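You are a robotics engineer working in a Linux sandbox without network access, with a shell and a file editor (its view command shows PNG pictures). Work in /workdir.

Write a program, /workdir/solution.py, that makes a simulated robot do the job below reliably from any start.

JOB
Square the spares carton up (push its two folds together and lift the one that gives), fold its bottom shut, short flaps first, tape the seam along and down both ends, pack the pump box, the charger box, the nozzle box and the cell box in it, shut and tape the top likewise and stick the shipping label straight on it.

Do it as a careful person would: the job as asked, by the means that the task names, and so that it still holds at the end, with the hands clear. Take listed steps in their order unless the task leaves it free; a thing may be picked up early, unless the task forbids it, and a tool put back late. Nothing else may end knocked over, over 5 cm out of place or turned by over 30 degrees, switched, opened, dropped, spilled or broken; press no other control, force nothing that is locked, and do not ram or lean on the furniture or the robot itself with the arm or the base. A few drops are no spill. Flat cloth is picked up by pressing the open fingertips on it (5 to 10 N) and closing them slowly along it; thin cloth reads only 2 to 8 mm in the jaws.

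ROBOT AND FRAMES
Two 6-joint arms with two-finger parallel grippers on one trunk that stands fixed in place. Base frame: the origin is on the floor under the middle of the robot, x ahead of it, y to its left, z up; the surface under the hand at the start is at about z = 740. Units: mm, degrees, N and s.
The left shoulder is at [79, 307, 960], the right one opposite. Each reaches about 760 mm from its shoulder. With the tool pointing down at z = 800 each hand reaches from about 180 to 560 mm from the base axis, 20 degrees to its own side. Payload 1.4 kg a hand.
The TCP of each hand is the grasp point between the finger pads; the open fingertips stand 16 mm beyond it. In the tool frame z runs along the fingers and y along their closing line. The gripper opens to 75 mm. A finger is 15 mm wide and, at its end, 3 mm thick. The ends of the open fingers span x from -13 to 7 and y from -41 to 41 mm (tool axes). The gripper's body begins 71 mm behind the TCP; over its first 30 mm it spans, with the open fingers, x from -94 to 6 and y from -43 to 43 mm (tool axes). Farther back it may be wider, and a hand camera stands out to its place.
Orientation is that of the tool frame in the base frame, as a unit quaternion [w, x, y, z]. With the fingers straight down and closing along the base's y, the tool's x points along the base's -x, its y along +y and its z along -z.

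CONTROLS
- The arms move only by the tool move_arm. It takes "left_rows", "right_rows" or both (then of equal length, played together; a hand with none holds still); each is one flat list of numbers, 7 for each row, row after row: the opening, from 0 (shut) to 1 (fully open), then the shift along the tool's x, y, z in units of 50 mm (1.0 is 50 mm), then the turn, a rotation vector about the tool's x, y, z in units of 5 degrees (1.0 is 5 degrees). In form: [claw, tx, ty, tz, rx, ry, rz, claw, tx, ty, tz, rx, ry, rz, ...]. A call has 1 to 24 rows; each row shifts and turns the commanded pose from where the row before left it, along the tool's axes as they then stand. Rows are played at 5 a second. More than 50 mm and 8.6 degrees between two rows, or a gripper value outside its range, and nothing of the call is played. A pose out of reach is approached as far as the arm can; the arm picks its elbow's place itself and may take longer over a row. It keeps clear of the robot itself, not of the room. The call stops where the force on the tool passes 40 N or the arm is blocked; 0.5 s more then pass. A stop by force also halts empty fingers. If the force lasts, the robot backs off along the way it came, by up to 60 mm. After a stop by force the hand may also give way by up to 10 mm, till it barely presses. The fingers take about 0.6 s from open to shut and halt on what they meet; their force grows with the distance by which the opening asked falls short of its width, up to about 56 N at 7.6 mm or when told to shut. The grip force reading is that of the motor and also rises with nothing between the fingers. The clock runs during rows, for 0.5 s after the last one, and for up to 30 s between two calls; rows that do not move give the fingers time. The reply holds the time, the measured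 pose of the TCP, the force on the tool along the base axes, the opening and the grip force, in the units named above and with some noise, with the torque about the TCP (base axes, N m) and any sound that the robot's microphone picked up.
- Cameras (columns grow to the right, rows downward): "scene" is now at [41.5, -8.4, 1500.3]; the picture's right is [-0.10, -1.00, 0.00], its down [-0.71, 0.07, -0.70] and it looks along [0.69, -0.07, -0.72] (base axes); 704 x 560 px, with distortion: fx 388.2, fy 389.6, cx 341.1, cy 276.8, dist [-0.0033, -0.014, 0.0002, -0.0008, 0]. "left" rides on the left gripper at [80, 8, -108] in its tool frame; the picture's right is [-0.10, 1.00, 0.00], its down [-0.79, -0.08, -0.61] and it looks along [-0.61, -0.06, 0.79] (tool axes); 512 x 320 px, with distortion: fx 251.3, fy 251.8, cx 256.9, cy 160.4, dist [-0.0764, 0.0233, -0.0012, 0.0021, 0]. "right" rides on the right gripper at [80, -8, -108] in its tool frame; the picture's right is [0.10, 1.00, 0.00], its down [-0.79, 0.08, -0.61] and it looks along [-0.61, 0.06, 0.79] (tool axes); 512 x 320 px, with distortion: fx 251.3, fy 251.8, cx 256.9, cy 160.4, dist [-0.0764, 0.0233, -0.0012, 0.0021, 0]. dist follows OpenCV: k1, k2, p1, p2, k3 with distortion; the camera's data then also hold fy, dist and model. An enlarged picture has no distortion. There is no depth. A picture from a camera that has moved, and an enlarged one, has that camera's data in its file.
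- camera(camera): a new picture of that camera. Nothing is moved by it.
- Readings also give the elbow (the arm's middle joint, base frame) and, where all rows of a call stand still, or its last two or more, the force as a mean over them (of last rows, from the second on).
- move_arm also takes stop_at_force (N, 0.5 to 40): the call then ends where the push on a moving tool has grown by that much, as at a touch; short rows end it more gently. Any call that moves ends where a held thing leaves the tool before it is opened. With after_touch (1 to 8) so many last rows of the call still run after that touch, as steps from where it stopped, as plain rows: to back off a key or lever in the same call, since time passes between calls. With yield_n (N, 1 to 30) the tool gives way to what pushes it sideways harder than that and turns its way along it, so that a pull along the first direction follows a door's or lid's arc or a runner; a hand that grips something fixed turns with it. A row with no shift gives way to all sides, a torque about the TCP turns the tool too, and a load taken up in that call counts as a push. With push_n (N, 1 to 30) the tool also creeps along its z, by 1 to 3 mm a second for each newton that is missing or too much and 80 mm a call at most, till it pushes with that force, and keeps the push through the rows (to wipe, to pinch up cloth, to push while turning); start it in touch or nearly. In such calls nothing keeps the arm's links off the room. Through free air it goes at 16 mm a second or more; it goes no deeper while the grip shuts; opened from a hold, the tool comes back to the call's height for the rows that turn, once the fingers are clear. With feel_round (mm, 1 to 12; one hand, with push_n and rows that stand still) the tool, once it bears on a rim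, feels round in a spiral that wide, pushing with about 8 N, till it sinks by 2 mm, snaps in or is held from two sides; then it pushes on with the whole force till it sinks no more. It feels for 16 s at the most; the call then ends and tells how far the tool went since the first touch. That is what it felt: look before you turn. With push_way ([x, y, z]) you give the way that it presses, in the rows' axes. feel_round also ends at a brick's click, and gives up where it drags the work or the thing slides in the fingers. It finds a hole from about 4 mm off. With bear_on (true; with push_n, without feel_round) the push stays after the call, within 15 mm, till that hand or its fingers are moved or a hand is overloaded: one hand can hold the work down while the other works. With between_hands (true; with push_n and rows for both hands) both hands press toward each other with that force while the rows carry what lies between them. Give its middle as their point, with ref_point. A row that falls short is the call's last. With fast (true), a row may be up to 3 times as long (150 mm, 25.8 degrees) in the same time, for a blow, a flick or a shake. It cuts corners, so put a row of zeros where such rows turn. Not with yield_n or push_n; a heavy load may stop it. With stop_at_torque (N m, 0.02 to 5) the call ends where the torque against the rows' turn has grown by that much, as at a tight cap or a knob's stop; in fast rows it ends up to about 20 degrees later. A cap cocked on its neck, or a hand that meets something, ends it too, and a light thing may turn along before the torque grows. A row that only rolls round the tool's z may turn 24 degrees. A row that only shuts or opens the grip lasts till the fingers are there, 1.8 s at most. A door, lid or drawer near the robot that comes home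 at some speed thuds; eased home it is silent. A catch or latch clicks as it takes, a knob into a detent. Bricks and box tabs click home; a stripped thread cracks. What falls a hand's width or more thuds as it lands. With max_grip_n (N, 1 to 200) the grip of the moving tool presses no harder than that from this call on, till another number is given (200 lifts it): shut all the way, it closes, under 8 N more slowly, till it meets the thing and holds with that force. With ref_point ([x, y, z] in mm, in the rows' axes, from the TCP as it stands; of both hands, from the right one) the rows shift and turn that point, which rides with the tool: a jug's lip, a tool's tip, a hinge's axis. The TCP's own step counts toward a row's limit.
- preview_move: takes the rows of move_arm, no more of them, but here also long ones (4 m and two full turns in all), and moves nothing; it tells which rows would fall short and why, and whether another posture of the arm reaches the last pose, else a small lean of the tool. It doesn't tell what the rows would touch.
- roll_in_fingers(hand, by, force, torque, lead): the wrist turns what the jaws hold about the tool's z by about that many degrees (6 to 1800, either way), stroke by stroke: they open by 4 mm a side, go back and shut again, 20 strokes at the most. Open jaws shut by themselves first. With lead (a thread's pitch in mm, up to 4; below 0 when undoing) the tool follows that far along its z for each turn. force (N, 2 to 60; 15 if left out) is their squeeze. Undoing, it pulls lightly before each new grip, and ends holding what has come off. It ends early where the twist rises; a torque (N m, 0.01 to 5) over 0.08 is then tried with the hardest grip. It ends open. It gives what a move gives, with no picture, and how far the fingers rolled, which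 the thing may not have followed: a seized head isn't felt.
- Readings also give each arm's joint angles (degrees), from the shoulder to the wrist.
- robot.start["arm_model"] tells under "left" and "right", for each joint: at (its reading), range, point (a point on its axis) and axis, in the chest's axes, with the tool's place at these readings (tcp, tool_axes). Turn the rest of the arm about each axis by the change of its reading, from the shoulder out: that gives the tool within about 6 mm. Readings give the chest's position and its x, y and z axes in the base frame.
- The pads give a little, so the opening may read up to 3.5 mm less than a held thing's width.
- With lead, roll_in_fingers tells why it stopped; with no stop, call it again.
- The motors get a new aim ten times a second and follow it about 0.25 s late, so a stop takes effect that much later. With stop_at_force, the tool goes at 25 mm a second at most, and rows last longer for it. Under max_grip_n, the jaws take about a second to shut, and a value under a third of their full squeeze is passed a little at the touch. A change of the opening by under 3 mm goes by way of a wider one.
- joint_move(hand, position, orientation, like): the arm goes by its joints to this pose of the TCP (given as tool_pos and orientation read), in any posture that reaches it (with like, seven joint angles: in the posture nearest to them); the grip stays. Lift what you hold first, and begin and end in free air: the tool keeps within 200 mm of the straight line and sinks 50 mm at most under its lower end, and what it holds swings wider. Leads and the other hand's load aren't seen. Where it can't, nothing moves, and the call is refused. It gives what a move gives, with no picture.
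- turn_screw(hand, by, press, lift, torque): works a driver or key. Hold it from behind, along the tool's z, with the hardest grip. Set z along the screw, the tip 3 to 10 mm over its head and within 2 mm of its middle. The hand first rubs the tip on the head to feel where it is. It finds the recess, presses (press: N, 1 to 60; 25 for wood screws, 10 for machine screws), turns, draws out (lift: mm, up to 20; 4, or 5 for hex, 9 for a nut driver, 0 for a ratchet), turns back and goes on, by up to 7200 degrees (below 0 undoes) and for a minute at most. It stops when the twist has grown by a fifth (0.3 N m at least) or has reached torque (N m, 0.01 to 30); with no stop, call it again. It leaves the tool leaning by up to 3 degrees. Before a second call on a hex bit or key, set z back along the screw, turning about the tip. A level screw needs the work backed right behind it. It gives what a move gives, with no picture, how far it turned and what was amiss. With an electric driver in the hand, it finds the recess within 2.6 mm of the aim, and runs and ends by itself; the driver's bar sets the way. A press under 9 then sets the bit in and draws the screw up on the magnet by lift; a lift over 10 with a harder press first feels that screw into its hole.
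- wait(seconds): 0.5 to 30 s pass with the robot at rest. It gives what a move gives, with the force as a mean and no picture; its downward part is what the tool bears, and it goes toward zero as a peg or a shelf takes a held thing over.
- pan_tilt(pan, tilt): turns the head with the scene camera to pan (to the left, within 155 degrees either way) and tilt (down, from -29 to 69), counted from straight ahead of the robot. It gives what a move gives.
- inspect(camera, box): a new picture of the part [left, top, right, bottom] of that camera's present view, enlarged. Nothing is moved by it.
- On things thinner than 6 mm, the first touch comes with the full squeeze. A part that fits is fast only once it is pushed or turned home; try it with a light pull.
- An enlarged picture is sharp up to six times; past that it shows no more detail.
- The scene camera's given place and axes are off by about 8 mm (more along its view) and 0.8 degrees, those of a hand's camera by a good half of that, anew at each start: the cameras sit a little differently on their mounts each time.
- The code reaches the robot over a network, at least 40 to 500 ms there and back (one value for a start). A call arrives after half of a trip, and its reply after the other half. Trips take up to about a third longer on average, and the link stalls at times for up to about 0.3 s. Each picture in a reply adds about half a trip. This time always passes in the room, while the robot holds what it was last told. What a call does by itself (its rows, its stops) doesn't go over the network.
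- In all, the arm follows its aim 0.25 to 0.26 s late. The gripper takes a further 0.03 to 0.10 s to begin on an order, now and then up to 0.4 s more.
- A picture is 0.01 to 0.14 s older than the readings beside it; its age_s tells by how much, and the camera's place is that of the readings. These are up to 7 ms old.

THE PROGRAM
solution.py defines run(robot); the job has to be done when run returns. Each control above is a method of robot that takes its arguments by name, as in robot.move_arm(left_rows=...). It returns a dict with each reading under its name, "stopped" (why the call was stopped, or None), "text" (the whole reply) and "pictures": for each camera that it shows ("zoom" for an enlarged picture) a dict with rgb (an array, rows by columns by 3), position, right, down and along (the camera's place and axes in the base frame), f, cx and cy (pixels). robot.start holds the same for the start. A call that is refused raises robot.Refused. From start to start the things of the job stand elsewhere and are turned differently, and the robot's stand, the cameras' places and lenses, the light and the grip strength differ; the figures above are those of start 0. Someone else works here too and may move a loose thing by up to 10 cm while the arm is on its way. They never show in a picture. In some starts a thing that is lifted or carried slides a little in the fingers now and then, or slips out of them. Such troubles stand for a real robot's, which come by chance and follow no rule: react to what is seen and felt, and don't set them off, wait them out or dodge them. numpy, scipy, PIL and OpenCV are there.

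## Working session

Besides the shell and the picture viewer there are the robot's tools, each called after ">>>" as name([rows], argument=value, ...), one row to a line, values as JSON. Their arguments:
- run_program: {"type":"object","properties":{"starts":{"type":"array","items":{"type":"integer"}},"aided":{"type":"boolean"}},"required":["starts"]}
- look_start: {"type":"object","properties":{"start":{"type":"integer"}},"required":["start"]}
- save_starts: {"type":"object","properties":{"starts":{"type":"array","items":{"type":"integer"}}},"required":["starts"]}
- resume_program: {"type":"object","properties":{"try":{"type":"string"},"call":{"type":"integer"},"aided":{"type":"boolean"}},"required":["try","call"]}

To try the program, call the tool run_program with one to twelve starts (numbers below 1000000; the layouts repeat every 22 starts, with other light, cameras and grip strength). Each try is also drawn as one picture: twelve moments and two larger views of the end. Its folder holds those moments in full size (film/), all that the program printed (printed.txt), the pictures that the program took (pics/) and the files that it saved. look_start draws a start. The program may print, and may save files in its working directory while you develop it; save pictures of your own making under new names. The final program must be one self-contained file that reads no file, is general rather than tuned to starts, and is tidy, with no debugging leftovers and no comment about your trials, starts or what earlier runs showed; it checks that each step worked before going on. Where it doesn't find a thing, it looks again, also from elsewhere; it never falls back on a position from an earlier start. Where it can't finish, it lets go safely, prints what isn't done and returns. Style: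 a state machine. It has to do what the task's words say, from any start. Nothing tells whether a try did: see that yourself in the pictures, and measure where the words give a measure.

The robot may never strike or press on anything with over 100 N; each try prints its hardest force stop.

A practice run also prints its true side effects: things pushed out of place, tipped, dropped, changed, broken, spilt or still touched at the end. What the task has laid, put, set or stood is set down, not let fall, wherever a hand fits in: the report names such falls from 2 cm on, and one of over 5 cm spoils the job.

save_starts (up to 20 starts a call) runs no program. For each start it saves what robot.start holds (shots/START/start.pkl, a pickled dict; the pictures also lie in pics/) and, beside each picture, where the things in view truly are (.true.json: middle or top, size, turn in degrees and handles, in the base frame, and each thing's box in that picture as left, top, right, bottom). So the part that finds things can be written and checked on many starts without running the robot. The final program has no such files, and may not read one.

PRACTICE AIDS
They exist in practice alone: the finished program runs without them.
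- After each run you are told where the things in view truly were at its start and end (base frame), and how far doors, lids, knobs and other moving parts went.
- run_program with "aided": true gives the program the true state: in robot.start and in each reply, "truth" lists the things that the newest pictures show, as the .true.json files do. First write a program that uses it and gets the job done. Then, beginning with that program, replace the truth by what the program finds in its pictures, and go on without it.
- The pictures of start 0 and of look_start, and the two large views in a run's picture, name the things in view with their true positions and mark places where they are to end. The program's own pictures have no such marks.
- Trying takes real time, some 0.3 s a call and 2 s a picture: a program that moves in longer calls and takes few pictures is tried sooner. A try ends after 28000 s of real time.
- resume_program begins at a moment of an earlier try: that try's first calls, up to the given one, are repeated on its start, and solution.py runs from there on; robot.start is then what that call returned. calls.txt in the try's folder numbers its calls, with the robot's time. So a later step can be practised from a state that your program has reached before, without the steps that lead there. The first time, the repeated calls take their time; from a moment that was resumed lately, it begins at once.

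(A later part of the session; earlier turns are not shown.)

>>> run_program(starts=[21,2,6,10,100,101,102,103], aided=true)

```text
start 21: the program ran to its end; ended at 1449 s after 698 calls; force stops 0; side effects: none; picture: runs/080_start21/film.png
truly, at the start (base frame, mm): spares carton middle [525.0, -100.0, 742.0], turned -90.0 degrees; pump box middle [388.0, 175.0, 757.0], turned -94.0 degrees; spares carton inside top [480.0, -100.0, 828.0], turned -90.0 degrees; charger box middle [671.0, 106.0, 757.0], turned -120.0 degrees; nozzle box middle [568.0, 151.0, 754.0], turned 22.0 degrees; cell box middle [504.0, 62.0, 751.0], turned 119.0 degrees; shipping label middle [765.0, 110.0, 815.0], turned -90.0 degrees; spares carton front bottom flap middle [431.0, -100.0, 742.0], turned to 0.0 degrees (shut 90.0, open 0.0); spares carton left bottom flap middle [435.0, -65.0, 749.0], turned to 0.0 degrees (shut 90.0, open 0.0); spares carton back bottom flap middle [431.0, -270.0, 752.0], turned to 0.0 degrees (shut 90.0, open 0.0); folded teal t-shirt middle [407.0, 446.0, 769.0], turned -89.0 degrees; folded teal t-shirt middle [415.0, 437.0, 749.0], turned -91.0 degrees; spares carton left wall middle [525.0, -65.0, 749.0], turned to 2.0 degrees (shut 90.0, open 0.0); spares carton back wall middle [525.0, -270.0, 752.0], turned to 178.0 degrees (shut 90.0, open 0.0); spares carton left top flap middle [615.0, -65.0, 749.0], turned to 0.0 degrees (shut 90.0, open 0.0); spares carton front top flap middle [619.0, -100.0, 742.0], turned to 0.0 degrees (shut 90.0, open 0.0)
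truly, at the end (base frame, mm): spares carton middle [535.0, -146.0, 792.0], turned -86.0 degrees; pump box middle [468.0, -144.0, 764.0], turned 94.0 degrees; spares carton inside top [448.0, -152.0, 748.0], turned -86.0 degrees; charger box middle [671.0, 106.0, 757.0], turned -120.0 degrees; nozzle box middle [568.0, 151.0, 754.0], turned 22.0 degrees; cell box middle [504.0, 62.0, 751.0], turned 119.0 degrees; shipping label middle [765.0, 110.0, 815.0], turned -90.0 degrees; spares carton back top flap middle [362.0, -155.0, 887.0], turned to 0.5 degrees (shut 90.0, open 0.0); spares carton front top flap middle [535.0, -146.0, 886.0], turned to -0.1 degrees (shut 90.0, open 0.0); spares carton left top flap middle [440.0, -29.0, 883.0], turned to -0.0 degrees (shut 90.0, open 0.0); spares carton right top flap middle [457.0, -272.0, 883.0], turned to 0.0 degrees (shut 90.0, open 0.0); spares carton back wall middle [361.0, -155.0, 793.0], turned to 89.3 degrees (shut 90.0, open 0.0); spares carton left wall middle [439.0, -29.0, 793.0], turned to 90.7 degrees (shut 90.0, open 0.0); spares carton right wall middle [457.0, -272.0, 793.0], turned to 90.7 degrees (shut 90.0, open 0.0); spares carton back bottom flap middle [404.0, -152.0, 742.0], turned to 89.7 degrees (shut 90.0, open 0.0); spares carton front bottom flap middle [492.0, -149.0, 742.0], turned to 90.0 degrees (shut 90.0, open 0.0)
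truly, parts that move: spares carton front bottom flap turns from 90 (shut) to 0 (open) degrees: 0 at the start, 0 to 90.5 on the way, 90 at the end; spares carton left bottom flap turns from 90 (shut) to 0 (open) degrees: 0 at the start, 0 to 152.4 on the way, 89.8 at the end; spares carton back bottom flap turns from 90 (shut) to 0 (open) degrees: 0 at the start, 0 to 90.4 on the way, 89.7 at the end; spares carton left wall turns from 90 (shut) to 0 (open) degrees: 2 at the start, 2 to 135 on the way, 90.7 at the end; spares carton back wall turns from 90 (shut) to 0 (open) degrees: 178 at the start, 45 to 178 on the way, 89.3 at the end; spares carton left top flap turns from 90 (shut) to 0 (open) degrees: 0 at the start, 0 to 0 on the way, -0 at the end; spares carton front top flap turns from 90 (shut) to 0 (open) degrees: 0 at the start, -1.8 to 3.7 on the way, -0.1 at the end; spares carton back top flap turns from 90 (shut) to 0 (open) degrees: 0 at the start, -2.8 to 2 on the way, 0.5 at the end
316 pop_open: the gun is in the way
356 pop_open: the gun is in the way
1344 centre_pump: something is in the way inside the carton
1379 centre_pump: something is in the way inside the carton
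1413 centre_pump: something is in the way inside the carton
1449 centre_pump: something is in the way inside the carton
1449 HALT

start 2: the program ran to its end; ended at 1723 s after 836 calls; force stops 0; side effects: sp nozzle is still touched; picture: runs/080_start2/film.png
truly, at the start (base frame, mm): spares carton middle [475.0, -200.0, 742.0], turned -90.0 degrees; pump box middle [365.0, 12.0, 757.0], turned -88.0 degrees; spares carton inside top [430.0, -200.0, 828.0], turned -90.0 degrees; charger box middle [526.0, -37.0, 757.0], turned -163.0 degrees; nozzle box middle [481.0, 88.0, 754.0], turned 75.0 degrees; cell box middle [428.0, -34.0, 751.0], turned -80.0 degrees; shipping label middle [715.0, 10.0, 815.0], turned -90.0 degrees; folded teal t-shirt middle [357.0, 346.0, 769.0], turned -89.0 degrees; spares carton front bottom flap middle [381.0, -200.0, 742.0], turned to 0.0 degrees (shut 90.0, open 0.0); spares carton left bottom flap middle [385.0, -165.0, 749.0], turned to 0.0 degrees (shut 90.0, open 0.0); folded teal t-shirt middle [365.0, 337.0, 749.0], turned -91.0 degrees; spares carton back bottom flap middle [381.0, -370.0, 752.0], turned to 0.0 degrees (shut 90.0, open 0.0); spares carton left wall middle [475.0, -165.0, 749.0], turned to 2.0 degrees (shut 90.0, open 0.0); spares carton back wall middle [475.0, -370.0, 752.0], turned to 178.0 degrees (shut 90.0, open 0.0); spares carton left top flap middle [565.0, -165.0, 749.0], turned to 0.0 degrees (shut 90.0, open 0.0); spares carton front top flap middle [569.0, -200.0, 742.0], turned to 0.0 degrees (shut 90.0, open 0.0)
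truly, at the end (base frame, mm): spares carton middle [517.0, -242.0, 792.0], turned -87.0 degrees; pump box middle [497.0, -240.0, 764.0], turned -87.0 degrees; spares carton inside top [430.0, -246.0, 748.0], turned -87.0 degrees; charger box middle [377.0, -251.0, 764.0], turned 97.0 degrees; nozzle box middle [432.0, -245.0, 977.0], turned 93.0 degrees; cell box middle [428.0, -34.0, 751.0], turned -80.0 degrees; shipping label middle [715.0, 10.0, 815.0], turned -90.0 degrees; spares carton back top flap middle [345.0, -251.0, 887.0], turned to 0.7 degrees (shut 90.0, open 0.0); spares carton front top flap middle [517.0, -242.0, 886.0], turned to 0.6 degrees (shut 90.0, open 0.0); spares carton left top flap middle [425.0, -124.0, 883.0], turned to 0.1 degrees (shut 90.0, open 0.0); spares carton right top flap middle [437.0, -368.0, 883.0], turned to 0.0 degrees (shut 90.0, open 0.0); spares carton back wall middle [344.0, -251.0, 793.0], turned to 90.3 degrees (shut 90.0, open 0.0); spares carton left wall middle [425.0, -124.0, 793.0], turned to 89.7 degrees (shut 90.0, open 0.0); spares carton right wall middle [436.0, -368.0, 793.0], turned to 89.7 degrees (shut 90.0, open 0.0); spares carton back bottom flap middle [387.0, -249.0, 742.0], turned to 89.8 degrees (shut 90.0, open 0.0); spares carton front bottom flap middle [474.0, -244.0, 742.0], turned to 89.9 degrees (shut 90.0, open 0.0)
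truly, parts that move: spares carton front bottom flap turns from 90 (shut) to 0 (open) degrees: 0 at the start, -1.5 to 90.4 on the way, 89.9 at the end; spares carton left bottom flap turns from 90 (shut) to 0 (open) degrees: 0 at the start, 0 to 155.3 on the way, 89.7 at the end; spares carton back bottom flap turns from 90 (shut) to 0 (open) degrees: 0 at the start, -1.5 to 90.4 on the way, 89.8 at the end; spares carton left wall turns from 90 (shut) to 0 (open) degrees: 2 at the start, 2 to 135 on the way, 89.7 at the end; spares carton back wall turns from 90 (shut) to 0 (open) degrees: 178 at the start, 45 to 178 on the way, 90.3 at the end; spares carton left top flap turns from 90 (shut) to 0 (open) degrees: 0 at the start, 0 to 0.1 on the way, 0.1 at the end; spares carton front top flap turns from 90 (shut) to 0 (open) degrees: 0 at the start, -2.1 to 6.7 on the way, 0.6 at the end; spares carton back top flap turns from 90 (shut) to 0 (open) degrees: 0 at the start, -1 to 2.3 on the way, 0.7 at the end
287 pop_open: the charger is in the way
1303 pack: something is in the way inside the carton
1371 pack: something is in the way inside the carton
1597 make_room: something is in the way inside the carton
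1722 pack: something is in the way inside the carton
1722 HALT

start 6: the program ran to its end; ended at 1305 s after 691 calls; force stops 0; side effects: sp carton back bottom is still touched; sp gun is still touched; picture: runs/080_start6/film.png
truly, at the start (base frame, mm): spares carton middle [518.0, -122.0, 742.0], turned -94.0 degrees; pump box middle [439.0, 80.0, 757.0], turned 39.0 degrees; spares carton inside top [474.0, -120.0, 828.0], turned -94.0 degrees; charger box middle [633.0, 194.0, 757.0], turned -26.0 degrees; nozzle box middle [587.0, 93.0, 754.0], turned 65.0 degrees; cell box middle [483.0, 203.0, 751.0], turned 35.0 degrees; shipping label middle [745.0, 181.0, 815.0], turned -97.0 degrees; spares carton left bottom flap middle [431.0, -82.0, 749.0], turned to 0.0 degrees (shut 90.0, open 0.0); spares carton front bottom flap middle [425.0, -116.0, 742.0], turned to 0.0 degrees (shut 90.0, open 0.0); folded teal t-shirt middle [407.0, 446.0, 769.0], turned -89.0 degrees; folded teal t-shirt middle [415.0, 437.0, 749.0], turned -91.0 degrees; spares carton back bottom flap middle [414.0, -286.0, 752.0], turned to 0.0 degrees (shut 90.0, open 0.0); spares carton left wall middle [521.0, -87.0, 749.0], turned to 2.0 degrees (shut 90.0, open 0.0); spares carton back wall middle [508.0, -292.0, 752.0], turned to 178.0 degrees (shut 90.0, open 0.0); spares carton left top flap middle [610.0, -93.0, 749.0], turned to 0.0 degrees (shut 90.0, open 0.0); spares carton front top flap middle [612.0, -128.0, 742.0], turned to 0.0 degrees (shut 90.0, open 0.0)
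truly, at the end (base frame, mm): spares carton middle [377.0, -205.0, 876.0], turned -49.0 degrees; pump box middle [439.0, 80.0, 757.0], turned 39.0 degrees; spares carton inside top [442.0, -148.0, 921.0], turned -49.0 degrees; charger box middle [633.0, 194.0, 757.0], turned -26.0 degrees; nozzle box middle [587.0, 93.0, 754.0], turned 65.0 degrees; cell box middle [483.0, 203.0, 751.0], turned 35.0 degrees; shipping label middle [745.0, 181.0, 815.0], turned -97.0 degrees; spares carton left bottom flap middle [390.0, -89.0, 919.0], turned to 95.7 degrees (shut 90.0, open 0.0); red tape gun middle [312.0, -4.0, 1046.0], turned -52.0 degrees; spares carton back bottom flap middle [476.0, -120.0, 927.0], turned to 90.5 degrees (shut 90.0, open 0.0); spares carton left wall middle [362.0, -57.0, 876.0], turned to 89.5 degrees (shut 90.0, open 0.0); spares carton back wall middle [508.0, -91.0, 876.0], turned to 90.5 degrees (shut 90.0, open 0.0); spares carton front bottom flap middle [409.0, -176.0, 927.0], turned to 90.6 degrees (shut 90.0, open 0.0); spares carton left top flap middle [362.0, -57.0, 786.0], turned to 0.1 degrees (shut 90.0, open 0.0); spares carton right bottom flap middle [495.0, -207.0, 920.0], turned to 94.8 degrees (shut 90.0, open 0.0); spares carton back top flap middle [508.0, -91.0, 783.0], turned to 0.5 degrees (shut 90.0, open 0.0)
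truly, parts that move: spares carton left bottom flap turns from 90 (shut) to 0 (open) degrees: 0 at the start, 0 to 157.4 on the way, 95.7 at the end; spares carton front bottom flap turns from 90 (shut) to 0 (open) degrees: 0 at the start, 0 to 90.6 on the way, 90.6 at the end; spares carton back bottom flap turns from 90 (shut) to 0 (open) degrees: 0 at the start, 0 to 90.6 on the way, 90.5 at the end; spares carton left wall turns from 90 (shut) to 0 (open) degrees: 2 at the start, 2 to 135 on the way, 89.5 at the end; spares carton back wall turns from 90 (shut) to 0 (open) degrees: 178 at the start, 45 to 178 on the way, 90.5 at the end; spares carton left top flap turns from 90 (shut) to 0 (open) degrees: 0 at the start, 0 to 0.1 on the way, 0.1 at the end; spares carton front top flap turns from 90 (shut) to 0 (open) degrees: 0 at the start, -3.3 to 3 on the way, 1.1 at the end; spares carton back top flap turns from 90 (shut) to 0 (open) degrees: 0 at the start, -1.3 to 3.1 on the way, 0.5 at the end
903 tape: the roller finds nothing to press on
941 the seam is not taped all along
1036 tape: the roller finds nothing to press on
1075 the seam is not taped all along
1169 tape: the roller finds nothing to press on
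1208 the seam is not taped all along
1304 tape: the roller finds nothing to press on
1304 HALT

start 10: the program ran to its end; ended at 1660 s after 766 calls; force stops 0; side effects: sp pump is still touched; picture: runs/080_start10/film.png
truly, at the start (base frame, mm): pump box middle [433.0, 227.0, 757.0], turned -172.0 degrees; spares carton inside top [437.0, -133.0, 828.0], turned -89.0 degrees; charger box middle [617.0, 149.0, 757.0], turned 107.0 degrees; nozzle box middle [447.0, 84.0, 754.0], turned -84.0 degrees; cell box middle [374.0, 46.0, 751.0], turned -9.0 degrees; shipping label middle [708.0, 193.0, 815.0], turned -88.0 degrees; folded teal t-shirt middle [357.0, 446.0, 769.0], turned -89.0 degrees; folded teal t-shirt middle [365.0, 437.0, 749.0], turned -91.0 degrees; spares carton left bottom flap middle [391.0, -98.0, 749.0], turned to 0.0 degrees (shut 90.0, open 0.0); spares carton front bottom flap middle [388.0, -134.0, 742.0], turned to 0.0 degrees (shut 90.0, open 0.0); spares carton back bottom flap middle [390.0, -304.0, 752.0], turned to 0.0 degrees (shut 90.0, open 0.0); spares carton left wall middle [481.0, -97.0, 749.0], turned to 2.0 degrees (shut 90.0, open 0.0); spares carton back wall middle [484.0, -302.0, 752.0], turned to 178.0 degrees (shut 90.0, open 0.0); spares carton left top flap middle [571.0, -96.0, 749.0], turned to 0.0 degrees (shut 90.0, open 0.0); spares carton front top flap middle [575.0, -131.0, 742.0], turned to 0.0 degrees (shut 90.0, open 0.0); spares carton back top flap middle [578.0, -301.0, 752.0], turned to 0.0 degrees (shut 90.0, open 0.0)
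truly, at the end (base frame, mm): spares carton middle [509.0, -154.0, 792.0], turned -87.0 degrees; pump box middle [424.0, -157.0, 978.0], turned -88.0 degrees; spares carton inside top [422.0, -158.0, 748.0], turned -87.0 degrees; charger box middle [617.0, 149.0, 757.0], turned 107.0 degrees; nozzle box middle [545.0, 224.0, 754.0], turned 1.0 degrees; cell box middle [374.0, 46.0, 751.0], turned -9.0 degrees; shipping label middle [708.0, 193.0, 815.0], turned -88.0 degrees; spares carton back top flap middle [336.0, -159.0, 887.0], turned to 0.6 degrees (shut 90.0, open 0.0); spares carton front top flap middle [509.0, -154.0, 886.0], turned to 0.3 degrees (shut 90.0, open 0.0); spares carton left top flap middle [417.0, -35.0, 883.0], turned to 0.2 degrees (shut 90.0, open 0.0); spares carton right top flap middle [428.0, -278.0, 883.0], turned to -0.1 degrees (shut 90.0, open 0.0); spares carton back wall middle [336.0, -159.0, 793.0], turned to 88.9 degrees (shut 90.0, open 0.0); spares carton left wall middle [417.0, -35.0, 793.0], turned to 91.1 degrees (shut 90.0, open 0.0); spares carton right wall middle [428.0, -278.0, 793.0], turned to 91.1 degrees (shut 90.0, open 0.0); spares carton back bottom flap middle [379.0, -157.0, 742.0], turned to 89.9 degrees (shut 90.0, open 0.0); spares carton front bottom flap middle [466.0, -156.0, 742.0], turned to 90.0 degrees (shut 90.0, open 0.0)
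truly, parts that move: spares carton left bottom flap turns from 90 (shut) to 0 (open) degrees: 0 at the start, 0 to 154.4 on the way, 89.7 at the end; spares carton front bottom flap turns from 90 (shut) to 0 (open) degrees: 0 at the start, -3.9 to 90.3 on the way, 90 at the end; spares carton back bottom flap turns from 90 (shut) to 0 (open) degrees: 0 at the start, -3.6 to 90.4 on the way, 89.9 at the end; spares carton left wall turns from 90 (shut) to 0 (open) degrees: 2 at the start, 2 to 135 on the way, 91.1 at the end; spares carton back wall turns from 90 (shut) to 0 (open) degrees: 178 at the start, 45 to 178 on the way, 88.9 at the end; spares carton left top flap turns from 90 (shut) to 0 (open) degrees: 0 at the start, 0 to 0.2 on the way, 0.2 at the end; spares carton front top flap turns from 90 (shut) to 0 (open) degrees: 0 at the start, -0.2 to 1.8 on the way, 0.3 at the end; spares carton back top flap turns from 90 (shut) to 0 (open) degrees: 0 at the start, -1.5 to 1.5 on the way, 0.6 at the end
313 pop_open: the gun is in the way
1265 stand: the nozzle is in the way
1435 pack: something is in the way inside the carton
1510 pack: something is in the way inside the carton
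1586 pack: something is in the way inside the carton
1660 pack: something is in the way inside the carton
1660 HALT

start 100: the program ran to its end; ended at 654 s after 424 calls; force stops 0; side effects: none; picture: runs/080_start100/film.png
truly, at the start (base frame, mm): spares carton middle [497.0, -66.0, 742.0], turned -93.0 degrees; pump box middle [363.0, 169.0, 757.0], turned -81.0 degrees; spares carton inside top [453.0, -64.0, 828.0], turned -93.0 degrees; charger box middle [581.0, 155.0, 757.0], turned 156.0 degrees; nozzle box middle [454.0, 225.0, 754.0], turned 50.0 degrees; cell box middle [429.0, 115.0, 751.0], turned -75.0 degrees; shipping label middle [714.0, 208.0, 815.0], turned -80.0 degrees; folded teal t-shirt middle [357.0, 496.0, 769.0], turned -89.0 degrees; folded teal t-shirt middle [365.0, 487.0, 749.0], turned -91.0 degrees; spares carton front bottom flap middle [404.0, -61.0, 742.0], turned to 0.0 degrees (shut 90.0, open 0.0); spares carton left bottom flap middle [409.0, -26.0, 749.0], turned to 0.0 degrees (shut 90.0, open 0.0); spares carton back bottom flap middle [396.0, -231.0, 752.0], turned to 0.0 degrees (shut 90.0, open 0.0); spares carton left wall middle [499.0, -30.0, 749.0], turned to 2.0 degrees (shut 90.0, open 0.0); spares carton back wall middle [490.0, -235.0, 752.0], turned to 178.0 degrees (shut 90.0, open 0.0); spares carton left top flap middle [589.0, -34.0, 749.0], turned to 0.0 degrees (shut 90.0, open 0.0); spares carton front top flap middle [591.0, -70.0, 742.0], turned to 0.0 degrees (shut 90.0, open 0.0)
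truly, at the end (base frame, mm): spares carton middle [327.0, -156.0, 876.0], turned -88.0 degrees; pump box middle [363.0, 169.0, 757.0], turned -81.0 degrees; spares carton inside top [414.0, -153.0, 921.0], turned -88.0 degrees; charger box middle [581.0, 155.0, 757.0], turned 156.0 degrees; nozzle box middle [454.0, 225.0, 754.0], turned 50.0 degrees; cell box middle [429.0, 115.0, 751.0], turned -75.0 degrees; shipping label middle [714.0, 208.0, 815.0], turned -80.0 degrees; folded teal t-shirt middle [357.0, 496.0, 769.0], turned -89.0 degrees; folded teal t-shirt middle [365.0, 487.0, 749.0], turned -91.0 degrees
truly, parts that move: spares carton front bottom flap turns from 90 (shut) to 0 (open) degrees: 0 at the start, 0 to 0.1 on the way, 0.1 at the end; spares carton left bottom flap turns from 90 (shut) to 0 (open) degrees: 0 at the start, 0 to 0 on the way, 0 at the end; spares carton back bottom flap turns from 90 (shut) to 0 (open) degrees: 0 at the start, 0 to 0 on the way, 0 at the end; spares carton left wall turns from 90 (shut) to 0 (open) degrees: 2 at the start, 2 to 135 on the way, 90.1 at the end; spares carton back wall turns from 90 (shut) to 0 (open) degrees: 178 at the start, 45 to 178 on the way, 89.9 at the end; spares carton left top flap turns from 90 (shut) to 0 (open) degrees: 0 at the start, 0 to 0 on the way, 0 at the end; spares carton front top flap turns from 90 (shut) to 0 (open) degrees: 0 at the start, 0 to 0.1 on the way, 0.1 at the end; spares carton back top flap turns from 90 (shut) to 0 (open) degrees: 0 at the start, 0 to 0.7 on the way, 0.7 at the end
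559 fold_short: the carton is not to be seen
590 fold_short: the carton is not to be seen
621 fold_short: the carton is not to be seen
651 fold_short: the carton is not to be seen
651 HALT

start 101: the program ran to its end; ended at 1570 s after 822 calls; force stops 0; side effects: sp pump is still touched; picture: runs/080_start101/film.png
truly, at the start (base frame, mm): spares carton middle [475.0, -150.0, 742.0], turned -90.0 degrees; pump box middle [458.0, 46.0, 757.0], turned -168.0 degrees; spares carton inside top [430.0, -150.0, 828.0], turned -90.0 degrees; charger box middle [600.0, 108.0, 757.0], turned -92.0 degrees; nozzle box middle [491.0, 140.0, 754.0], turned -174.0 degrees; cell box middle [398.0, 154.0, 751.0], turned 172.0 degrees; shipping label middle [715.0, 60.0, 815.0], turned -90.0 degrees; spares carton front bottom flap middle [381.0, -150.0, 742.0], turned to 0.0 degrees (shut 90.0, open 0.0); spares carton left bottom flap middle [385.0, -115.0, 749.0], turned to 0.0 degrees (shut 90.0, open 0.0); folded teal t-shirt middle [357.0, 396.0, 769.0], turned -89.0 degrees; folded teal t-shirt middle [365.0, 387.0, 749.0], turned -91.0 degrees; spares carton back bottom flap middle [381.0, -320.0, 752.0], turned to 0.0 degrees (shut 90.0, open 0.0); spares carton left wall middle [475.0, -115.0, 749.0], turned to 2.0 degrees (shut 90.0, open 0.0); spares carton back wall middle [475.0, -320.0, 752.0], turned to 178.0 degrees (shut 90.0, open 0.0); spares carton left top flap middle [565.0, -115.0, 749.0], turned to 0.0 degrees (shut 90.0, open 0.0); spares carton front top flap middle [569.0, -150.0, 742.0], turned to 0.0 degrees (shut 90.0, open 0.0)
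truly, at the end (base frame, mm): spares carton middle [510.0, -154.0, 792.0], turned -90.0 degrees; pump box middle [425.0, -153.0, 978.0], turned 90.0 degrees; spares carton inside top [423.0, -155.0, 748.0], turned -90.0 degrees; charger box middle [600.0, 108.0, 757.0], turned -92.0 degrees; nozzle box middle [491.0, 140.0, 754.0], turned -174.0 degrees; cell box middle [409.0, 55.0, 751.0], turned 180.0 degrees; shipping label middle [715.0, 60.0, 815.0], turned -90.0 degrees; spares carton back top flap middle [337.0, -150.0, 886.0], turned to 1.0 degrees (shut 90.0, open 0.0); spares carton front top flap middle [510.0, -154.0, 886.0], turned to 0.8 degrees (shut 90.0, open 0.0); spares carton right top flap middle [424.0, -274.0, 882.0], turned to -0.0 degrees (shut 90.0, open 0.0); spares carton left top flap middle [423.0, -30.0, 882.0], turned to 0.1 degrees (shut 90.0, open 0.0); spares carton back wall middle [337.0, -150.0, 793.0], turned to 88.3 degrees (shut 90.0, open 0.0); spares carton right wall middle [424.0, -274.0, 793.0], turned to 91.7 degrees (shut 90.0, open 0.0); spares carton left wall middle [423.0, -30.0, 793.0], turned to 91.7 degrees (shut 90.0, open 0.0); spares carton front bottom flap middle [467.0, -155.0, 742.0], turned to 90.0 degrees (shut 90.0, open 0.0); spares carton back bottom flap middle [380.0, -150.0, 742.0], turned to 89.9 degrees (shut 90.0, open 0.0)
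truly, parts that move: spares carton front bottom flap turns from 90 (shut) to 0 (open) degrees: 0 at the start, -2.4 to 90.3 on the way, 90 at the end; spares carton left bottom flap turns from 90 (shut) to 0 (open) degrees: 0 at the start, 0 to 156.9 on the way, 89.8 at the end; spares carton back bottom flap turns from 90 (shut) to 0 (open) degrees: 0 at the start, -1.9 to 90.4 on the way, 89.9 at the end; spares carton left wall turns from 90 (shut) to 0 (open) degrees: 2 at the start, 2 to 135 on the way, 91.7 at the end; spares carton back wall turns from 90 (shut) to 0 (open) degrees: 178 at the start, 45 to 178 on the way, 88.3 at the end; spares carton left top flap turns from 90 (shut) to 0 (open) degrees: 0 at the start, 0 to 0.1 on the way, 0.1 at the end; spares carton front top flap turns from 90 (shut) to 0 (open) degrees: 0 at the start, -0.2 to 5.7 on the way, 0.8 at the end; spares carton back top flap turns from 90 (shut) to 0 (open) degrees: 0 at the start, -1.7 to 1.1 on the way, 1 at the end
346 pop_open: the pump is in the way
991 tape: the roller finds nothing to press on
1032 the seam is not taped all along
1273 stand: the cell is in the way
1425 pack: something is in the way inside the carton
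1499 pack: something is in the way inside the carton
1569 pack: something is in the way inside the carton
1569 HALT

start 102: the program ran to its end; ended at 884 s after 435 calls; force stops 1, the hardest at 40 N; side effects: none; picture: runs/080_start102/film.png
truly, at the start (base frame, mm): spares carton middle [475.0, -150.0, 742.0], turned -90.0 degrees; pump box middle [415.0, 69.0, 757.0], turned -79.0 degrees; spares carton inside top [430.0, -150.0, 828.0], turned -90.0 degrees; charger box middle [602.0, 46.0, 757.0], turned 127.0 degrees; nozzle box middle [491.0, 30.0, 754.0], turned 74.0 degrees; cell box middle [488.0, 152.0, 751.0], turned 69.0 degrees; shipping label middle [715.0, 60.0, 815.0], turned -90.0 degrees; spares carton left bottom flap middle [385.0, -115.0, 749.0], turned to 0.0 degrees (shut 90.0, open 0.0); spares carton front bottom flap middle [381.0, -150.0, 742.0], turned to 0.0 degrees (shut 90.0, open 0.0); spares carton left wall middle [475.0, -115.0, 749.0], turned to 2.0 degrees (shut 90.0, open 0.0); spares carton back bottom flap middle [381.0, -320.0, 752.0], turned to 0.0 degrees (shut 90.0, open 0.0); folded teal t-shirt middle [357.0, 396.0, 769.0], turned -89.0 degrees; folded teal t-shirt middle [365.0, 387.0, 749.0], turned -91.0 degrees; spares carton back wall middle [475.0, -320.0, 752.0], turned to 178.0 degrees (shut 90.0, open 0.0); spares carton left top flap middle [565.0, -115.0, 749.0], turned to 0.0 degrees (shut 90.0, open 0.0); spares carton front top flap middle [569.0, -150.0, 742.0], turned to 0.0 degrees (shut 90.0, open 0.0)
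truly, at the end (base frame, mm): spares carton middle [482.0, -129.0, 742.0], turned -87.0 degrees; pump box middle [392.0, 171.0, 757.0], turned -1.0 degrees; spares carton inside top [438.0, -132.0, 828.0], turned -87.0 degrees; charger box middle [602.0, 51.0, 757.0], turned 127.0 degrees; nozzle box middle [490.0, 35.0, 754.0], turned 76.0 degrees; cell box middle [488.0, 152.0, 751.0], turned 69.0 degrees; shipping label middle [715.0, 60.0, 815.0], turned -90.0 degrees; folded teal t-shirt middle [357.0, 396.0, 769.0], turned -89.0 degrees; folded teal t-shirt middle [365.0, 387.0, 749.0], turned -91.0 degrees
truly, parts that move: spares carton left bottom flap turns from 90 (shut) to 0 (open) degrees: 0 at the start, 0 to 0.3 on the way, 0.3 at the end; spares carton front bottom flap turns from 90 (shut) to 0 (open) degrees: 0 at the start, 0 to 0.1 on the way, 0 at the end; spares carton left wall turns from 90 (shut) to 0 (open) degrees: 2 at the start, 2 to 2.1 on the way, 2 at the end; spares carton back bottom flap turns from 90 (shut) to 0 (open) degrees: 0 at the start, 0 to 0.4 on the way, 0.3 at the end; spares carton back wall turns from 90 (shut) to 0 (open) degrees: 178 at the start, 177.9 to 178 on the way, 178 at the end; spares carton left top flap turns from 90 (shut) to 0 (open) degrees: 0 at the start, 0 to 0.4 on the way, 0.3 at the end; spares carton front top flap turns from 90 (shut) to 0 (open) degrees: 0 at the start, 0 to 0 on the way, 0 at the end; spares carton back top flap turns from 90 (shut) to 0 (open) degrees: 0 at the start, 0 to 0.5 on the way, 0.5 at the end
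312 pop_open: the pump is in the way
457 pop_open: stopped in row 3 (left hand): the force on the tool passed i
882 too many pop_open

start 103: the program ran to its end; ended at 1388 s after 695 calls; force stops 0; side effects: none; picture: runs/080_start103/film.png
truly, at the start (base frame, mm): spares carton middle [475.0, -200.0, 742.0], turned -90.0 degrees; pump box middle [365.0, 12.0, 757.0], turned -88.0 degrees; spares carton inside top [430.0, -200.0, 828.0], turned -90.0 degrees; charger box middle [568.0, 108.0, 757.0], turned 78.0 degrees; nozzle box middle [623.0, 2.0, 754.0], turned -68.0 degrees; cell box middle [437.0, 34.0, 751.0], turned 118.0 degrees; shipping label middle [715.0, 10.0, 815.0], turned -90.0 degrees; folded teal t-shirt middle [357.0, 346.0, 769.0], turned -89.0 degrees; folded teal t-shirt middle [365.0, 337.0, 749.0], turned -91.0 degrees; spares carton left bottom flap middle [385.0, -165.0, 749.0], turned to 0.0 degrees (shut 90.0, open 0.0); spares carton front bottom flap middle [381.0, -200.0, 742.0], turned to 0.0 degrees (shut 90.0, open 0.0); spares carton left wall middle [475.0, -165.0, 749.0], turned to 2.0 degrees (shut 90.0, open 0.0); spares carton back bottom flap middle [381.0, -370.0, 752.0], turned to 0.0 degrees (shut 90.0, open 0.0); spares carton back wall middle [475.0, -370.0, 752.0], turned to 178.0 degrees (shut 90.0, open 0.0); spares carton left top flap middle [565.0, -165.0, 749.0], turned to 0.0 degrees (shut 90.0, open 0.0); spares carton front top flap middle [569.0, -200.0, 742.0], turned to 0.0 degrees (shut 90.0, open 0.0)
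truly, at the end (base frame, mm): spares carton middle [510.0, -196.0, 792.0], turned -89.0 degrees; pump box middle [443.0, -192.0, 764.0], turned -90.0 degrees; spares carton inside top [423.0, -198.0, 748.0], turned -89.0 degrees; charger box middle [568.0, 108.0, 757.0], turned 78.0 degrees; nozzle box middle [623.0, 2.0, 754.0], turned -68.0 degrees; cell box middle [437.0, 34.0, 751.0], turned 118.0 degrees; shipping label middle [715.0, 10.0, 815.0], turned -90.0 degrees; spares carton front top flap middle [510.0, -196.0, 886.0], turned to -0.1 degrees (shut 90.0, open 0.0); spares carton back top flap middle [337.0, -195.0, 887.0], turned to 0.5 degrees (shut 90.0, open 0.0); spares carton left top flap middle [421.0, -74.0, 883.0], turned to 0.2 degrees (shut 90.0, open 0.0); spares carton right top flap middle [426.0, -318.0, 883.0], turned to -0.0 degrees (shut 90.0, open 0.0); spares carton back wall middle [336.0, -195.0, 793.0], turned to 88.5 degrees (shut 90.0, open 0.0); spares carton left wall middle [420.0, -74.0, 793.0], turned to 91.5 degrees (shut 90.0, open 0.0); spares carton right wall middle [426.0, -318.0, 793.0], turned to 91.5 degrees (shut 90.0, open 0.0); spares carton front bottom flap middle [467.0, -197.0, 742.0], turned to 90.0 degrees (shut 90.0, open 0.0); spares carton back bottom flap middle [379.0, -194.0, 742.0], turned to 89.8 degrees (shut 90.0, open 0.0)
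truly, parts that move: spares carton left bottom flap turns from 90 (shut) to 0 (open) degrees: 0 at the start, 0 to 156.4 on the way, 89.7 at the end; spares carton front bottom flap turns from 90 (shut) to 0 (open) degrees: 0 at the start, -4.5 to 90.3 on the way, 90 at the end; spares carton left wall turns from 90 (shut) to 0 (open) degrees: 2 at the start, 2 to 135 on the way, 91.5 at the end; spares carton back bottom flap turns from 90 (shut) to 0 (open) degrees: 0 at the start, -3.9 to 90.3 on the way, 89.8 at the end; spares carton back wall turns from 90 (shut) to 0 (open) degrees: 178 at the start, 45 to 178 on the way, 88.5 at the end; spares carton left top flap turns from 90 (shut) to 0 (open) degrees: 0 at the start, 0 to 0.5 on the way, 0.2 at the end; spares carton front top flap turns from 90 (shut) to 0 (open) degrees: 0 at the start, -2.1 to 2 on the way, -0.1 at the end; spares carton back top flap turns from 90 (shut) to 0 (open) degrees: 0 at the start, -2.4 to 3.2 on the way, 0.5 at the end
1155 pack: something is in the way inside the carton
1222 pack: something is in the way inside the carton
1289 pack: something is in the way inside the carton
1387 centre_pump: something is in the way inside the carton
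1387 HALT
```

```bash
cd /workdir; for s in 21 2 10 101 103; do echo "-- $s"; grep -h -A1 "^    down \[" runs/080_start$s/log.txt | grep down | cut -c1-100 | head -6; grep -h "grip pump\|set pump" runs/080_start$s/log.txt | cut -c1-130 | head -3; done
```

```text
-- 21
    down [-0.   0.8  1.7] [-0.7 -1.6 -3.6] r[-0.1 -0.  -0.7] [531.0, -146.0, 792.0] y-88 t90 bbf=89.
    down [11.8  5.6  7. ] r[-0.8 -0.9 -3.3] [532.0, -146.0, 792.0] y-87 t89 bbf=89.8 fbf=90.1 lbf=89
    down [ 1.3 -2.5  2. ] [-1.   0.8 -3. ] r[-0.1 -0.2 -0.4] [532.0, -146.0, 792.0] y-87 t90 bbf=89.
    down [11.   5.1  7.9] r[-0.4 -1.  -3.4] [534.0, -146.0, 792.0] y-87 t89 bbf=89.7 fbf=90.1 lbf=89
    down [ 1.5 -2.  -1.4] [-3.   0.2 -3.1] r[ 0.1 -0.3 -1.7] [533.0, -146.0, 792.0] y-87 t90 bbf=89.
    down [9.1 3.8 8.6] r[ 0. -1. -5.] [534.0, -146.0, 792.0] y-87 t89 bbf=89.7 fbf=90.1 lbf=89.8 lw=
    grip pump 34.8 tcp [390.7 177.7 767.8] box-in-tool [-0.1 -3.6 11.1] dyaw 0.2 tilt 0 F [ 0.3 -0.7 -2.4] 
pum(1 -1 -1)     grip pump 34.8 tcp [394.9 100.9 763.1] box-in-tool [ 1.5 -2.4  5.1] dyaw 0.6 tilt 0 F [ 0.1 -0.2  1.1] 
    set pump tcp [ 472.3 -143.8  781.5] box-in-tool [-2.9  1.3  1.5] dyaw 0.5 tilt 3 F [-0.8 -1.  -3.3] 
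-- 2
    down [-1.   0.5 -1.5] [-2.4  0.3 -2. ] r[-0.2  0.2 -1.3] [499.0, -243.0, 792.0] y-90 t90 bbf=90 
    down [11.3  3.6  7.3] r[-0.6 -0.8 -5. ] [501.0, -242.0, 792.0] y-88 t90 bbf=89.9 fbf=90.1 lbf=89
    down [ 0.3 -0.9 -2.6] [-3.8 -0.5 -2. ] r[ 0.  -0.4 -2. ] [501.0, -242.0, 792.0] y-88 t90 bbf=89.
    down [12.7  3.5  7.2] r[-0.5 -1.3 -5.4] [501.0, -242.0, 792.0] y-88 t90 bbf=89.9 fbf=90.1 lbf=89
    down [ 0.1 -0.4 -4. ] [-3.7  0.2 -0.8] r[-0.2 -0.4 -1.8] [501.0, -242.0, 792.0] y-88 t90 bbf=89.
    down [11.3  1.8  6.9] r[-0.4 -1.1 -5.2] [502.0, -242.0, 792.0] y-88 t89 bbf=89.9 fbf=90.1 lbf=89
pum(-2 1 0)     grip pump 34.9 tcp [362.7  11.8 766.1] box-in-tool [-1.1 -1.4  9.1] dyaw 0.9 tilt 0 F [-0.2  0.1  1.1] 
pum(-2 1 -0)     grip pump 34.9 tcp [361.7  16.7 764.7] box-in-tool [ 0.8 -2.3  7.7] dyaw 0.6 tilt 0 F [ 0.  -0.  -0.2] 
pum(-2 1 -0)     grip pump 34.9 tcp [363.1  16.9 766.4] box-in-tool [ 1.  -1.9  9.4] dyaw -0.1 tilt 0 F [-0.1 -0.1  0.5] 
-- 10
    down [-2.   2.9  4. ] [-2.1 -1.3 -4.5] r[-0.4  0.6 -0. ] [508.0, -154.0, 792.0] y-88 t90 bbf=90 
    down [12.8  5.3  8.7] r[-0.9 -0.5 -3.6] [509.0, -154.0, 792.0] y-88 t89 bbf=90 fbf=90.1 lbf=89.8
    down [-1.5 -0.7 -4.7] [-3.4 -1.3 -3. ] r[ 0.2 -0.4 -3.2] [508.0, -154.0, 792.0] y-88 t90 bbf=90 
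    down [10.9  5.2  7.2] r[-0.2 -1.3 -6.3] [509.0, -154.0, 792.0] y-88 t89 bbf=89.9 fbf=90 lbf=89.8
    down [-0.9 -0.3 -5.5] [-3.2 -1.2 -3.1] r[ 0.2 -0.4 -3.6] [508.0, -154.0, 792.0] y-88 t90 bbf=89.
    down [12.2  5.9  7.1] r[-0.3 -1.2 -6.6] [509.0, -154.0, 792.0] y-88 t89 bbf=89.9 fbf=90 lbf=89.8
    grip pump 35.1 tcp [428.6 230.1 769.4] box-in-tool [-3.8 -4.8 12.3] dyaw -0.4 tilt 0 F [ 0.2 -0.1 -1.2] 
pum(-6 4 0)     grip pump 35.1 tcp [341.9 146.3 768.4] box-in-tool [-6.2  4.7 11.4] dyaw 0.1 tilt 0 F [-0.1 -0.2  2.6] 
pum(-5 4 -0)     grip pump 34.8 tcp [344.3 147.4 763.6] box-in-tool [-5.9  5.5  6.6] dyaw -0.8 tilt 0 F [-0.  -0.   0.3] 
-- 101
    down [ 0.4 -1.4 -4.1] [-3.  -1.5 -3. ] r[-0.1 -0.5 -2.8] [510.0, -155.0, 792.0] y-90 t90 bbf=90 
    down [11.1  5.7  7.3] r[-0.4 -1.4 -6. ] [511.0, -154.0, 792.0] y-90 t89 bbf=90 fbf=90.1 lbf=89.8
    down [-1.1 -1.5 -3.8] [-2.8 -1.4 -3. ] r[ 0.2 -0.5 -2.9] [510.0, -154.0, 792.0] y-90 t90 bbf=90 
    down [11.3  5.8  7.3] r[-0.2 -1.4 -6. ] [511.0, -154.0, 792.0] y-90 t89 bbf=89.9 fbf=90 lbf=89.8
    down [-0.9 -0.5 -4.3] [-4. -2. -3.] r[-0.1 -0.5 -2.8] [510.0, -154.0, 792.0] y-90 t90 bbf=89.9 f
    down [11.3  5.7  7.5] r[-0.4 -1.4 -6.1] [510.0, -154.0, 792.0] y-90 t90 bbf=89.9 fbf=90 lbf=89.8
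    grip pump 34.8 tcp [448.8  48.5 767. ] box-in-tool [-8.7 -3.3 10. ] dyaw -0.2 tilt 0 F [-0.1  0.4  0.4] 
    grip pump 34.8 tcp [319.2 158.5 768.3] box-in-tool [-2.2  8.9 12.3] dyaw 0.5 tilt 0 F [ 0.3  0.1 -1.7] 
pum(-9 3 0)     grip pump 35.1 tcp [319.1  98.3 764.2] box-in-tool [ 1.4 -7.8  7.3] dyaw -0.3 tilt 0 F [-0.2 -0.3 -0.1] 
-- 103
    down [-2.2  1.9 -0.8] [-3.1 -0.1 -4. ] r[-0.3  0.3 -1.8] [510.0, -196.0, 792.0] y-89 t90 bbf=89.
    down [13.   4.2  8.2] r[-0.8 -0.7 -5.3] [510.0, -196.0, 792.0] y-89 t89 bbf=89.9 fbf=90 lbf=89.8
    down [-1.7 -2.2 -4.5] [-5.7 -0.3 -3.2] r[ 0.2 -0.5 -3.4] [510.0, -196.0, 792.0] y-89 t90 bbf=89.
    down [14.9  4.8  7.5] r[-0.4 -1.4 -6.7] [510.0, -196.0, 792.0] y-89 t89 bbf=89.9 fbf=90 lbf=89.8
    down [-1.5 -1.1 -3.3] [-3.1 -1.2 -3.2] r[-0.1 -0.5 -2.7] [510.0, -196.0, 792.0] y-89 t90 bbf=89.
    down [14.   4.9  7.8] r[-0.5 -1.4 -6.2] [511.0, -196.0, 792.0] y-89 t89 bbf=89.9 fbf=90 lbf=89.7
    grip pump 34.9 tcp [356.4  21.7 766.6] box-in-tool [-3.   7.1 12.9] dyaw 0.5 tilt 0 F [-0.  -0.3 -0.8] 
pum(-8 3 -0)     grip pump 34.9 tcp [341.   44.1 767.2] box-in-tool [ 4.5 -7.8 10.2] dyaw 0.3 tilt 0 F [-0.3  0.4  1.5] 
pum(-8 3 -0)     grip pump 34.9 tcp [341.7  46.1 765. ] box-in-tool [ 5.6 -7.6  8. ] dyaw -0.6 tilt 0 F [ 0.1  0.2 -0. ] 
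```

```bash
cd /workdir; grep -h "gun seen" runs/080_start*/log.txt | cut -c1-120; grep -m1 -A32 "gun seen" runs/080_start6/log.txt | grep -v "plan " | cut -c1-118; grep -B4 -m1 "nothing to press" runs/080_start101/log.txt | cut -c1-118
```

```text
  gun seen-model roller [-3.   6.4 -2.9] rot [ 1.5  0.9 -1.6] true-seen [-0.3 -2.4  4.8]
  gun seen-model roller [-7.   6.9 -0.1] rot [ 1.6  1.6 -1.6] true-seen [ 4.8 -4.8  1.4]
  gun seen-model roller [-1.6  5.9 -2.8] rot [ 1.4  0.8 -1.7] true-seen [ 4.1 -2.9  3.3]
  gun seen-model roller [-2.3  2.  -1.2] rot [ 0.5  0.9 -1. ] true-seen [ 2.1 -1.6  4.2]
  gun seen-model roller [-0.3 -3.9  0.2] rot [-0.7  0.1  0. ] true-seen [-2.2  2.1  6.8]
  gun seen-model roller [-2.2 -0.7 -0.2] rot [-0.5  1.3 -1.7] true-seen [-3.5  4.3  3.7]
  gun seen-model roller [-2.7 -0.6  0. ] rot [-0.1  0.7 -1.5] true-seen [5.8 2.4 4.7]
  gun seen-model roller [-3.   0.2 -0.1] rot [-0.4  0.9 -1.5] true-seen [6.4 1.7 4.1]
  gun seen-model roller [-1.2 -0.1 -0.6] rot [-0.   0.8 -1.4] true-seen [5.2 3.6 5.9]
  gun seen-model roller [-2.1 -1.2 -0.9] rot [-0.5  0.8 -1.7] true-seen [5.6 3.5 6.2]
  gun seen-model roller [-2.7 -0.6  0. ] rot [-0.1  0.7 -1.5] true-seen [5.8 2.4 4.7]
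    hold 0 l[ 0.2 -0.3 -0.5] r[-0.3  0.2 -0.5] [377.0, -205.0, 876.0] y-49 t90 bbf=49.1 fbf=49.9 lbf=93.9 lw=89.7 rbf=
    hold 1 l[ 0.4 -0.4 -6.1] r[-0.1  0.3 -0.6] [376.0, -205.0, 876.0] y-49 t90 bbf=65.9 fbf=64.4 lbf=93.9 lw=89.7 rbf=
    hold 2 l[  1.   -1.  -16.5] r[-0.1  0.3 -0.6] [376.0, -205.0, 876.0] y-49 t90 bbf=90.5 fbf=90.5 lbf=93.9 lw=89.6 r
  see carton [ 435.9 -152. ] yaw 40.2 l 86 r 100 f 90 n 90 err [-6 -4 -1 -8  6  0  0]
    roll -160 -50 -25 0 0 | -2 -161 -47 | F [ 1.7  0.4 -0.5] sh 0 0 0 | ao 1 0 -2  [376.0, -205.0, 876.0] y-4
    roll -160 -50 -25 0 0 | -0 -161 -47 | F [ 2.1  0.5 -0.8] sh 0 0 0 | ao 1 1 -4  [376.0, -205.0, 876.0] y-4
    roll -132 -50 -25 5 0 | -1 -128 -48 | F [ 0.9  5.5 -2.1] sh 0 4 0 | ao 2 1 -5 rip [374.0, -203.0, 877.0] y-4
    roll -132 -50 -25 5 0 | 1 -127 -51 | F [ 0.4  5.6 -1.8] sh 0 4 0 | ao 1 1 -5  [374.0, -203.0, 877.0] y-4
    roll -132 -28 -25 5 0 | -1 -122 -33 | F [-0.1  4.9 -0.6] sh 0 9 0 | ao 2 1 -2  [370.0, -200.0, 879.0] y-4
    roll -132 -7 -25 5 0 | -0 -117 -7 | F [ 0.1  5.  -1. ] sh 0 13 0 | ao 2 1 -2 rip [368.0, -198.0, 879.0] y-4
    roll -140 -6 -25 0 0 | 2 -128 -5 | F [-0.3  0.5 -1.2] sh 0 13 0 | ao 1 2 -2  [372.0, -202.0, 878.0] y-4
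    roll -140 21 -22 0 0 | -0 -127 19 | F [ 0.4  0.1 -0.7] sh 0 13 0 | ao 1 2 -1  [373.0, -203.0, 877.0] y-4
    roll -108 23 -8 0 0 | 1 -96 25 | F [ 0.6  0.  -1.1] sh 0 13 0 | ao 0 3 -2  [373.0, -203.0, 877.0] y-4
    roll -108 11 0 0 -5 | -5 -92 5 | F [ 0.8 -0.  -5. ] sh 0 13 -5 | ao 3 2 -2 rip [376.0, -206.0, 876.0] y-4
    roll -108 11 0 0 -8 | -1 -94 3 | F [ 1.5  0.1 -8.3] sh 0 13 -7 | ao 4 2 -2  [376.0, -206.0, 876.0] y-4
    roll -80 11 0 0 -8 | 5 -82 4 | F [ 0.4  0.8 -7.7] sh 0 13 -7 | ao 1 9 -2  [376.0, -206.0, 876.0] y-4
    roll -50 11 0 0 -8 | 4 -47 4 | F [-0.2  0.8 -7.3] sh 0 13 -7 | ao -2 15 -2 rip [376.0, -206.0, 876.0] y-4
    anchor 0 l[ -0.8   0.2 -16.3] r[-0.   0.5 -7.2] [374.0, -207.0, 876.0] y-48 t90 bbf=90.4 fbf=90.6 lbf=95.1 lw=89.5
    roll -15 11 0 0 -8 | 2 -1 4 | F [-0.7  0.6 -7.1] sh 0 13 -7 | ao -3 15 -2 rip, rip [374.0, -207.0, 876.0] y-4
    roll 20 11 5 0 -8 | 1 35 5 | F [-0.7  0.5 -7. ] sh 0 13 -6 | ao -4 14 -2 rip [374.0, -207.0, 876.0] y-4
    roll 55 11 15 0 -8 | -2 75 5 | F [-0.   0.4 -7.6] sh 0 13 -6 | ao -2 10 -2 rip, rip [374.0, -207.0, 876.0] y-4
    roll 85 11 29 0 -8 | -3 102 5 | F [-0.   0.3 -7.5] sh 0 13 -6 | ao -1 8 -2 rip, rip [374.0, -207.0, 876.0] y-4
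    roll 107 11 42 0 -7 | -11 136 -22 | F [ 0.1 -0.3 -2.5] sh 0 13 -28 | ao 6 0 -2  [375.0, -206.0, 876.0] y-4
tape: the roller finds nothing to press on
== put_gun_down 928
    load gun r[-0.1 -0.3 -1.2] [375.0, -206.0, 876.0] y-48 t90 fbf=90.5 rbf=94.5
== check_tape 941
  see carton [ 435.7 -153.7] yaw 40.7 l 86 r 100 f 98 n 97 err [-4 -6 -1 -9  5  7  6]
  tape [ 1.  1.  1.  1. -1.]
the seam is not taped all along
    roll 110 17 45 0 0 | -4 112 15 | F [ 2.7 -1.  -0.3] sh 0 6 -3 | ao 6 7 -1  [370.0, -211.0, 876.0] y-5
    roll 143 15 50 0 0 | -24 113 24 | F [11.1 -6.2 -2.3] sh 0 6 -3 | ao 13 14 -8  [370.0, -210.0, 876.0] y-5
    roll 144 -13 53 0 0 | -10 131 7 | F [ 16.3 -14.7  -6.9] sh 0 6 -3 | ao 20 21 -15  [370.0, -210.0, 876.0] y-5
    roll 132 -13 53 -5 0 | -14 98 11 | F [ 1.4 -0.7 -3.2] sh 0 -26 -3 | ao 27 21 -22 rip [371.0, -210.0, 876.0] y-5
tape: the roller finds nothing to press on
```

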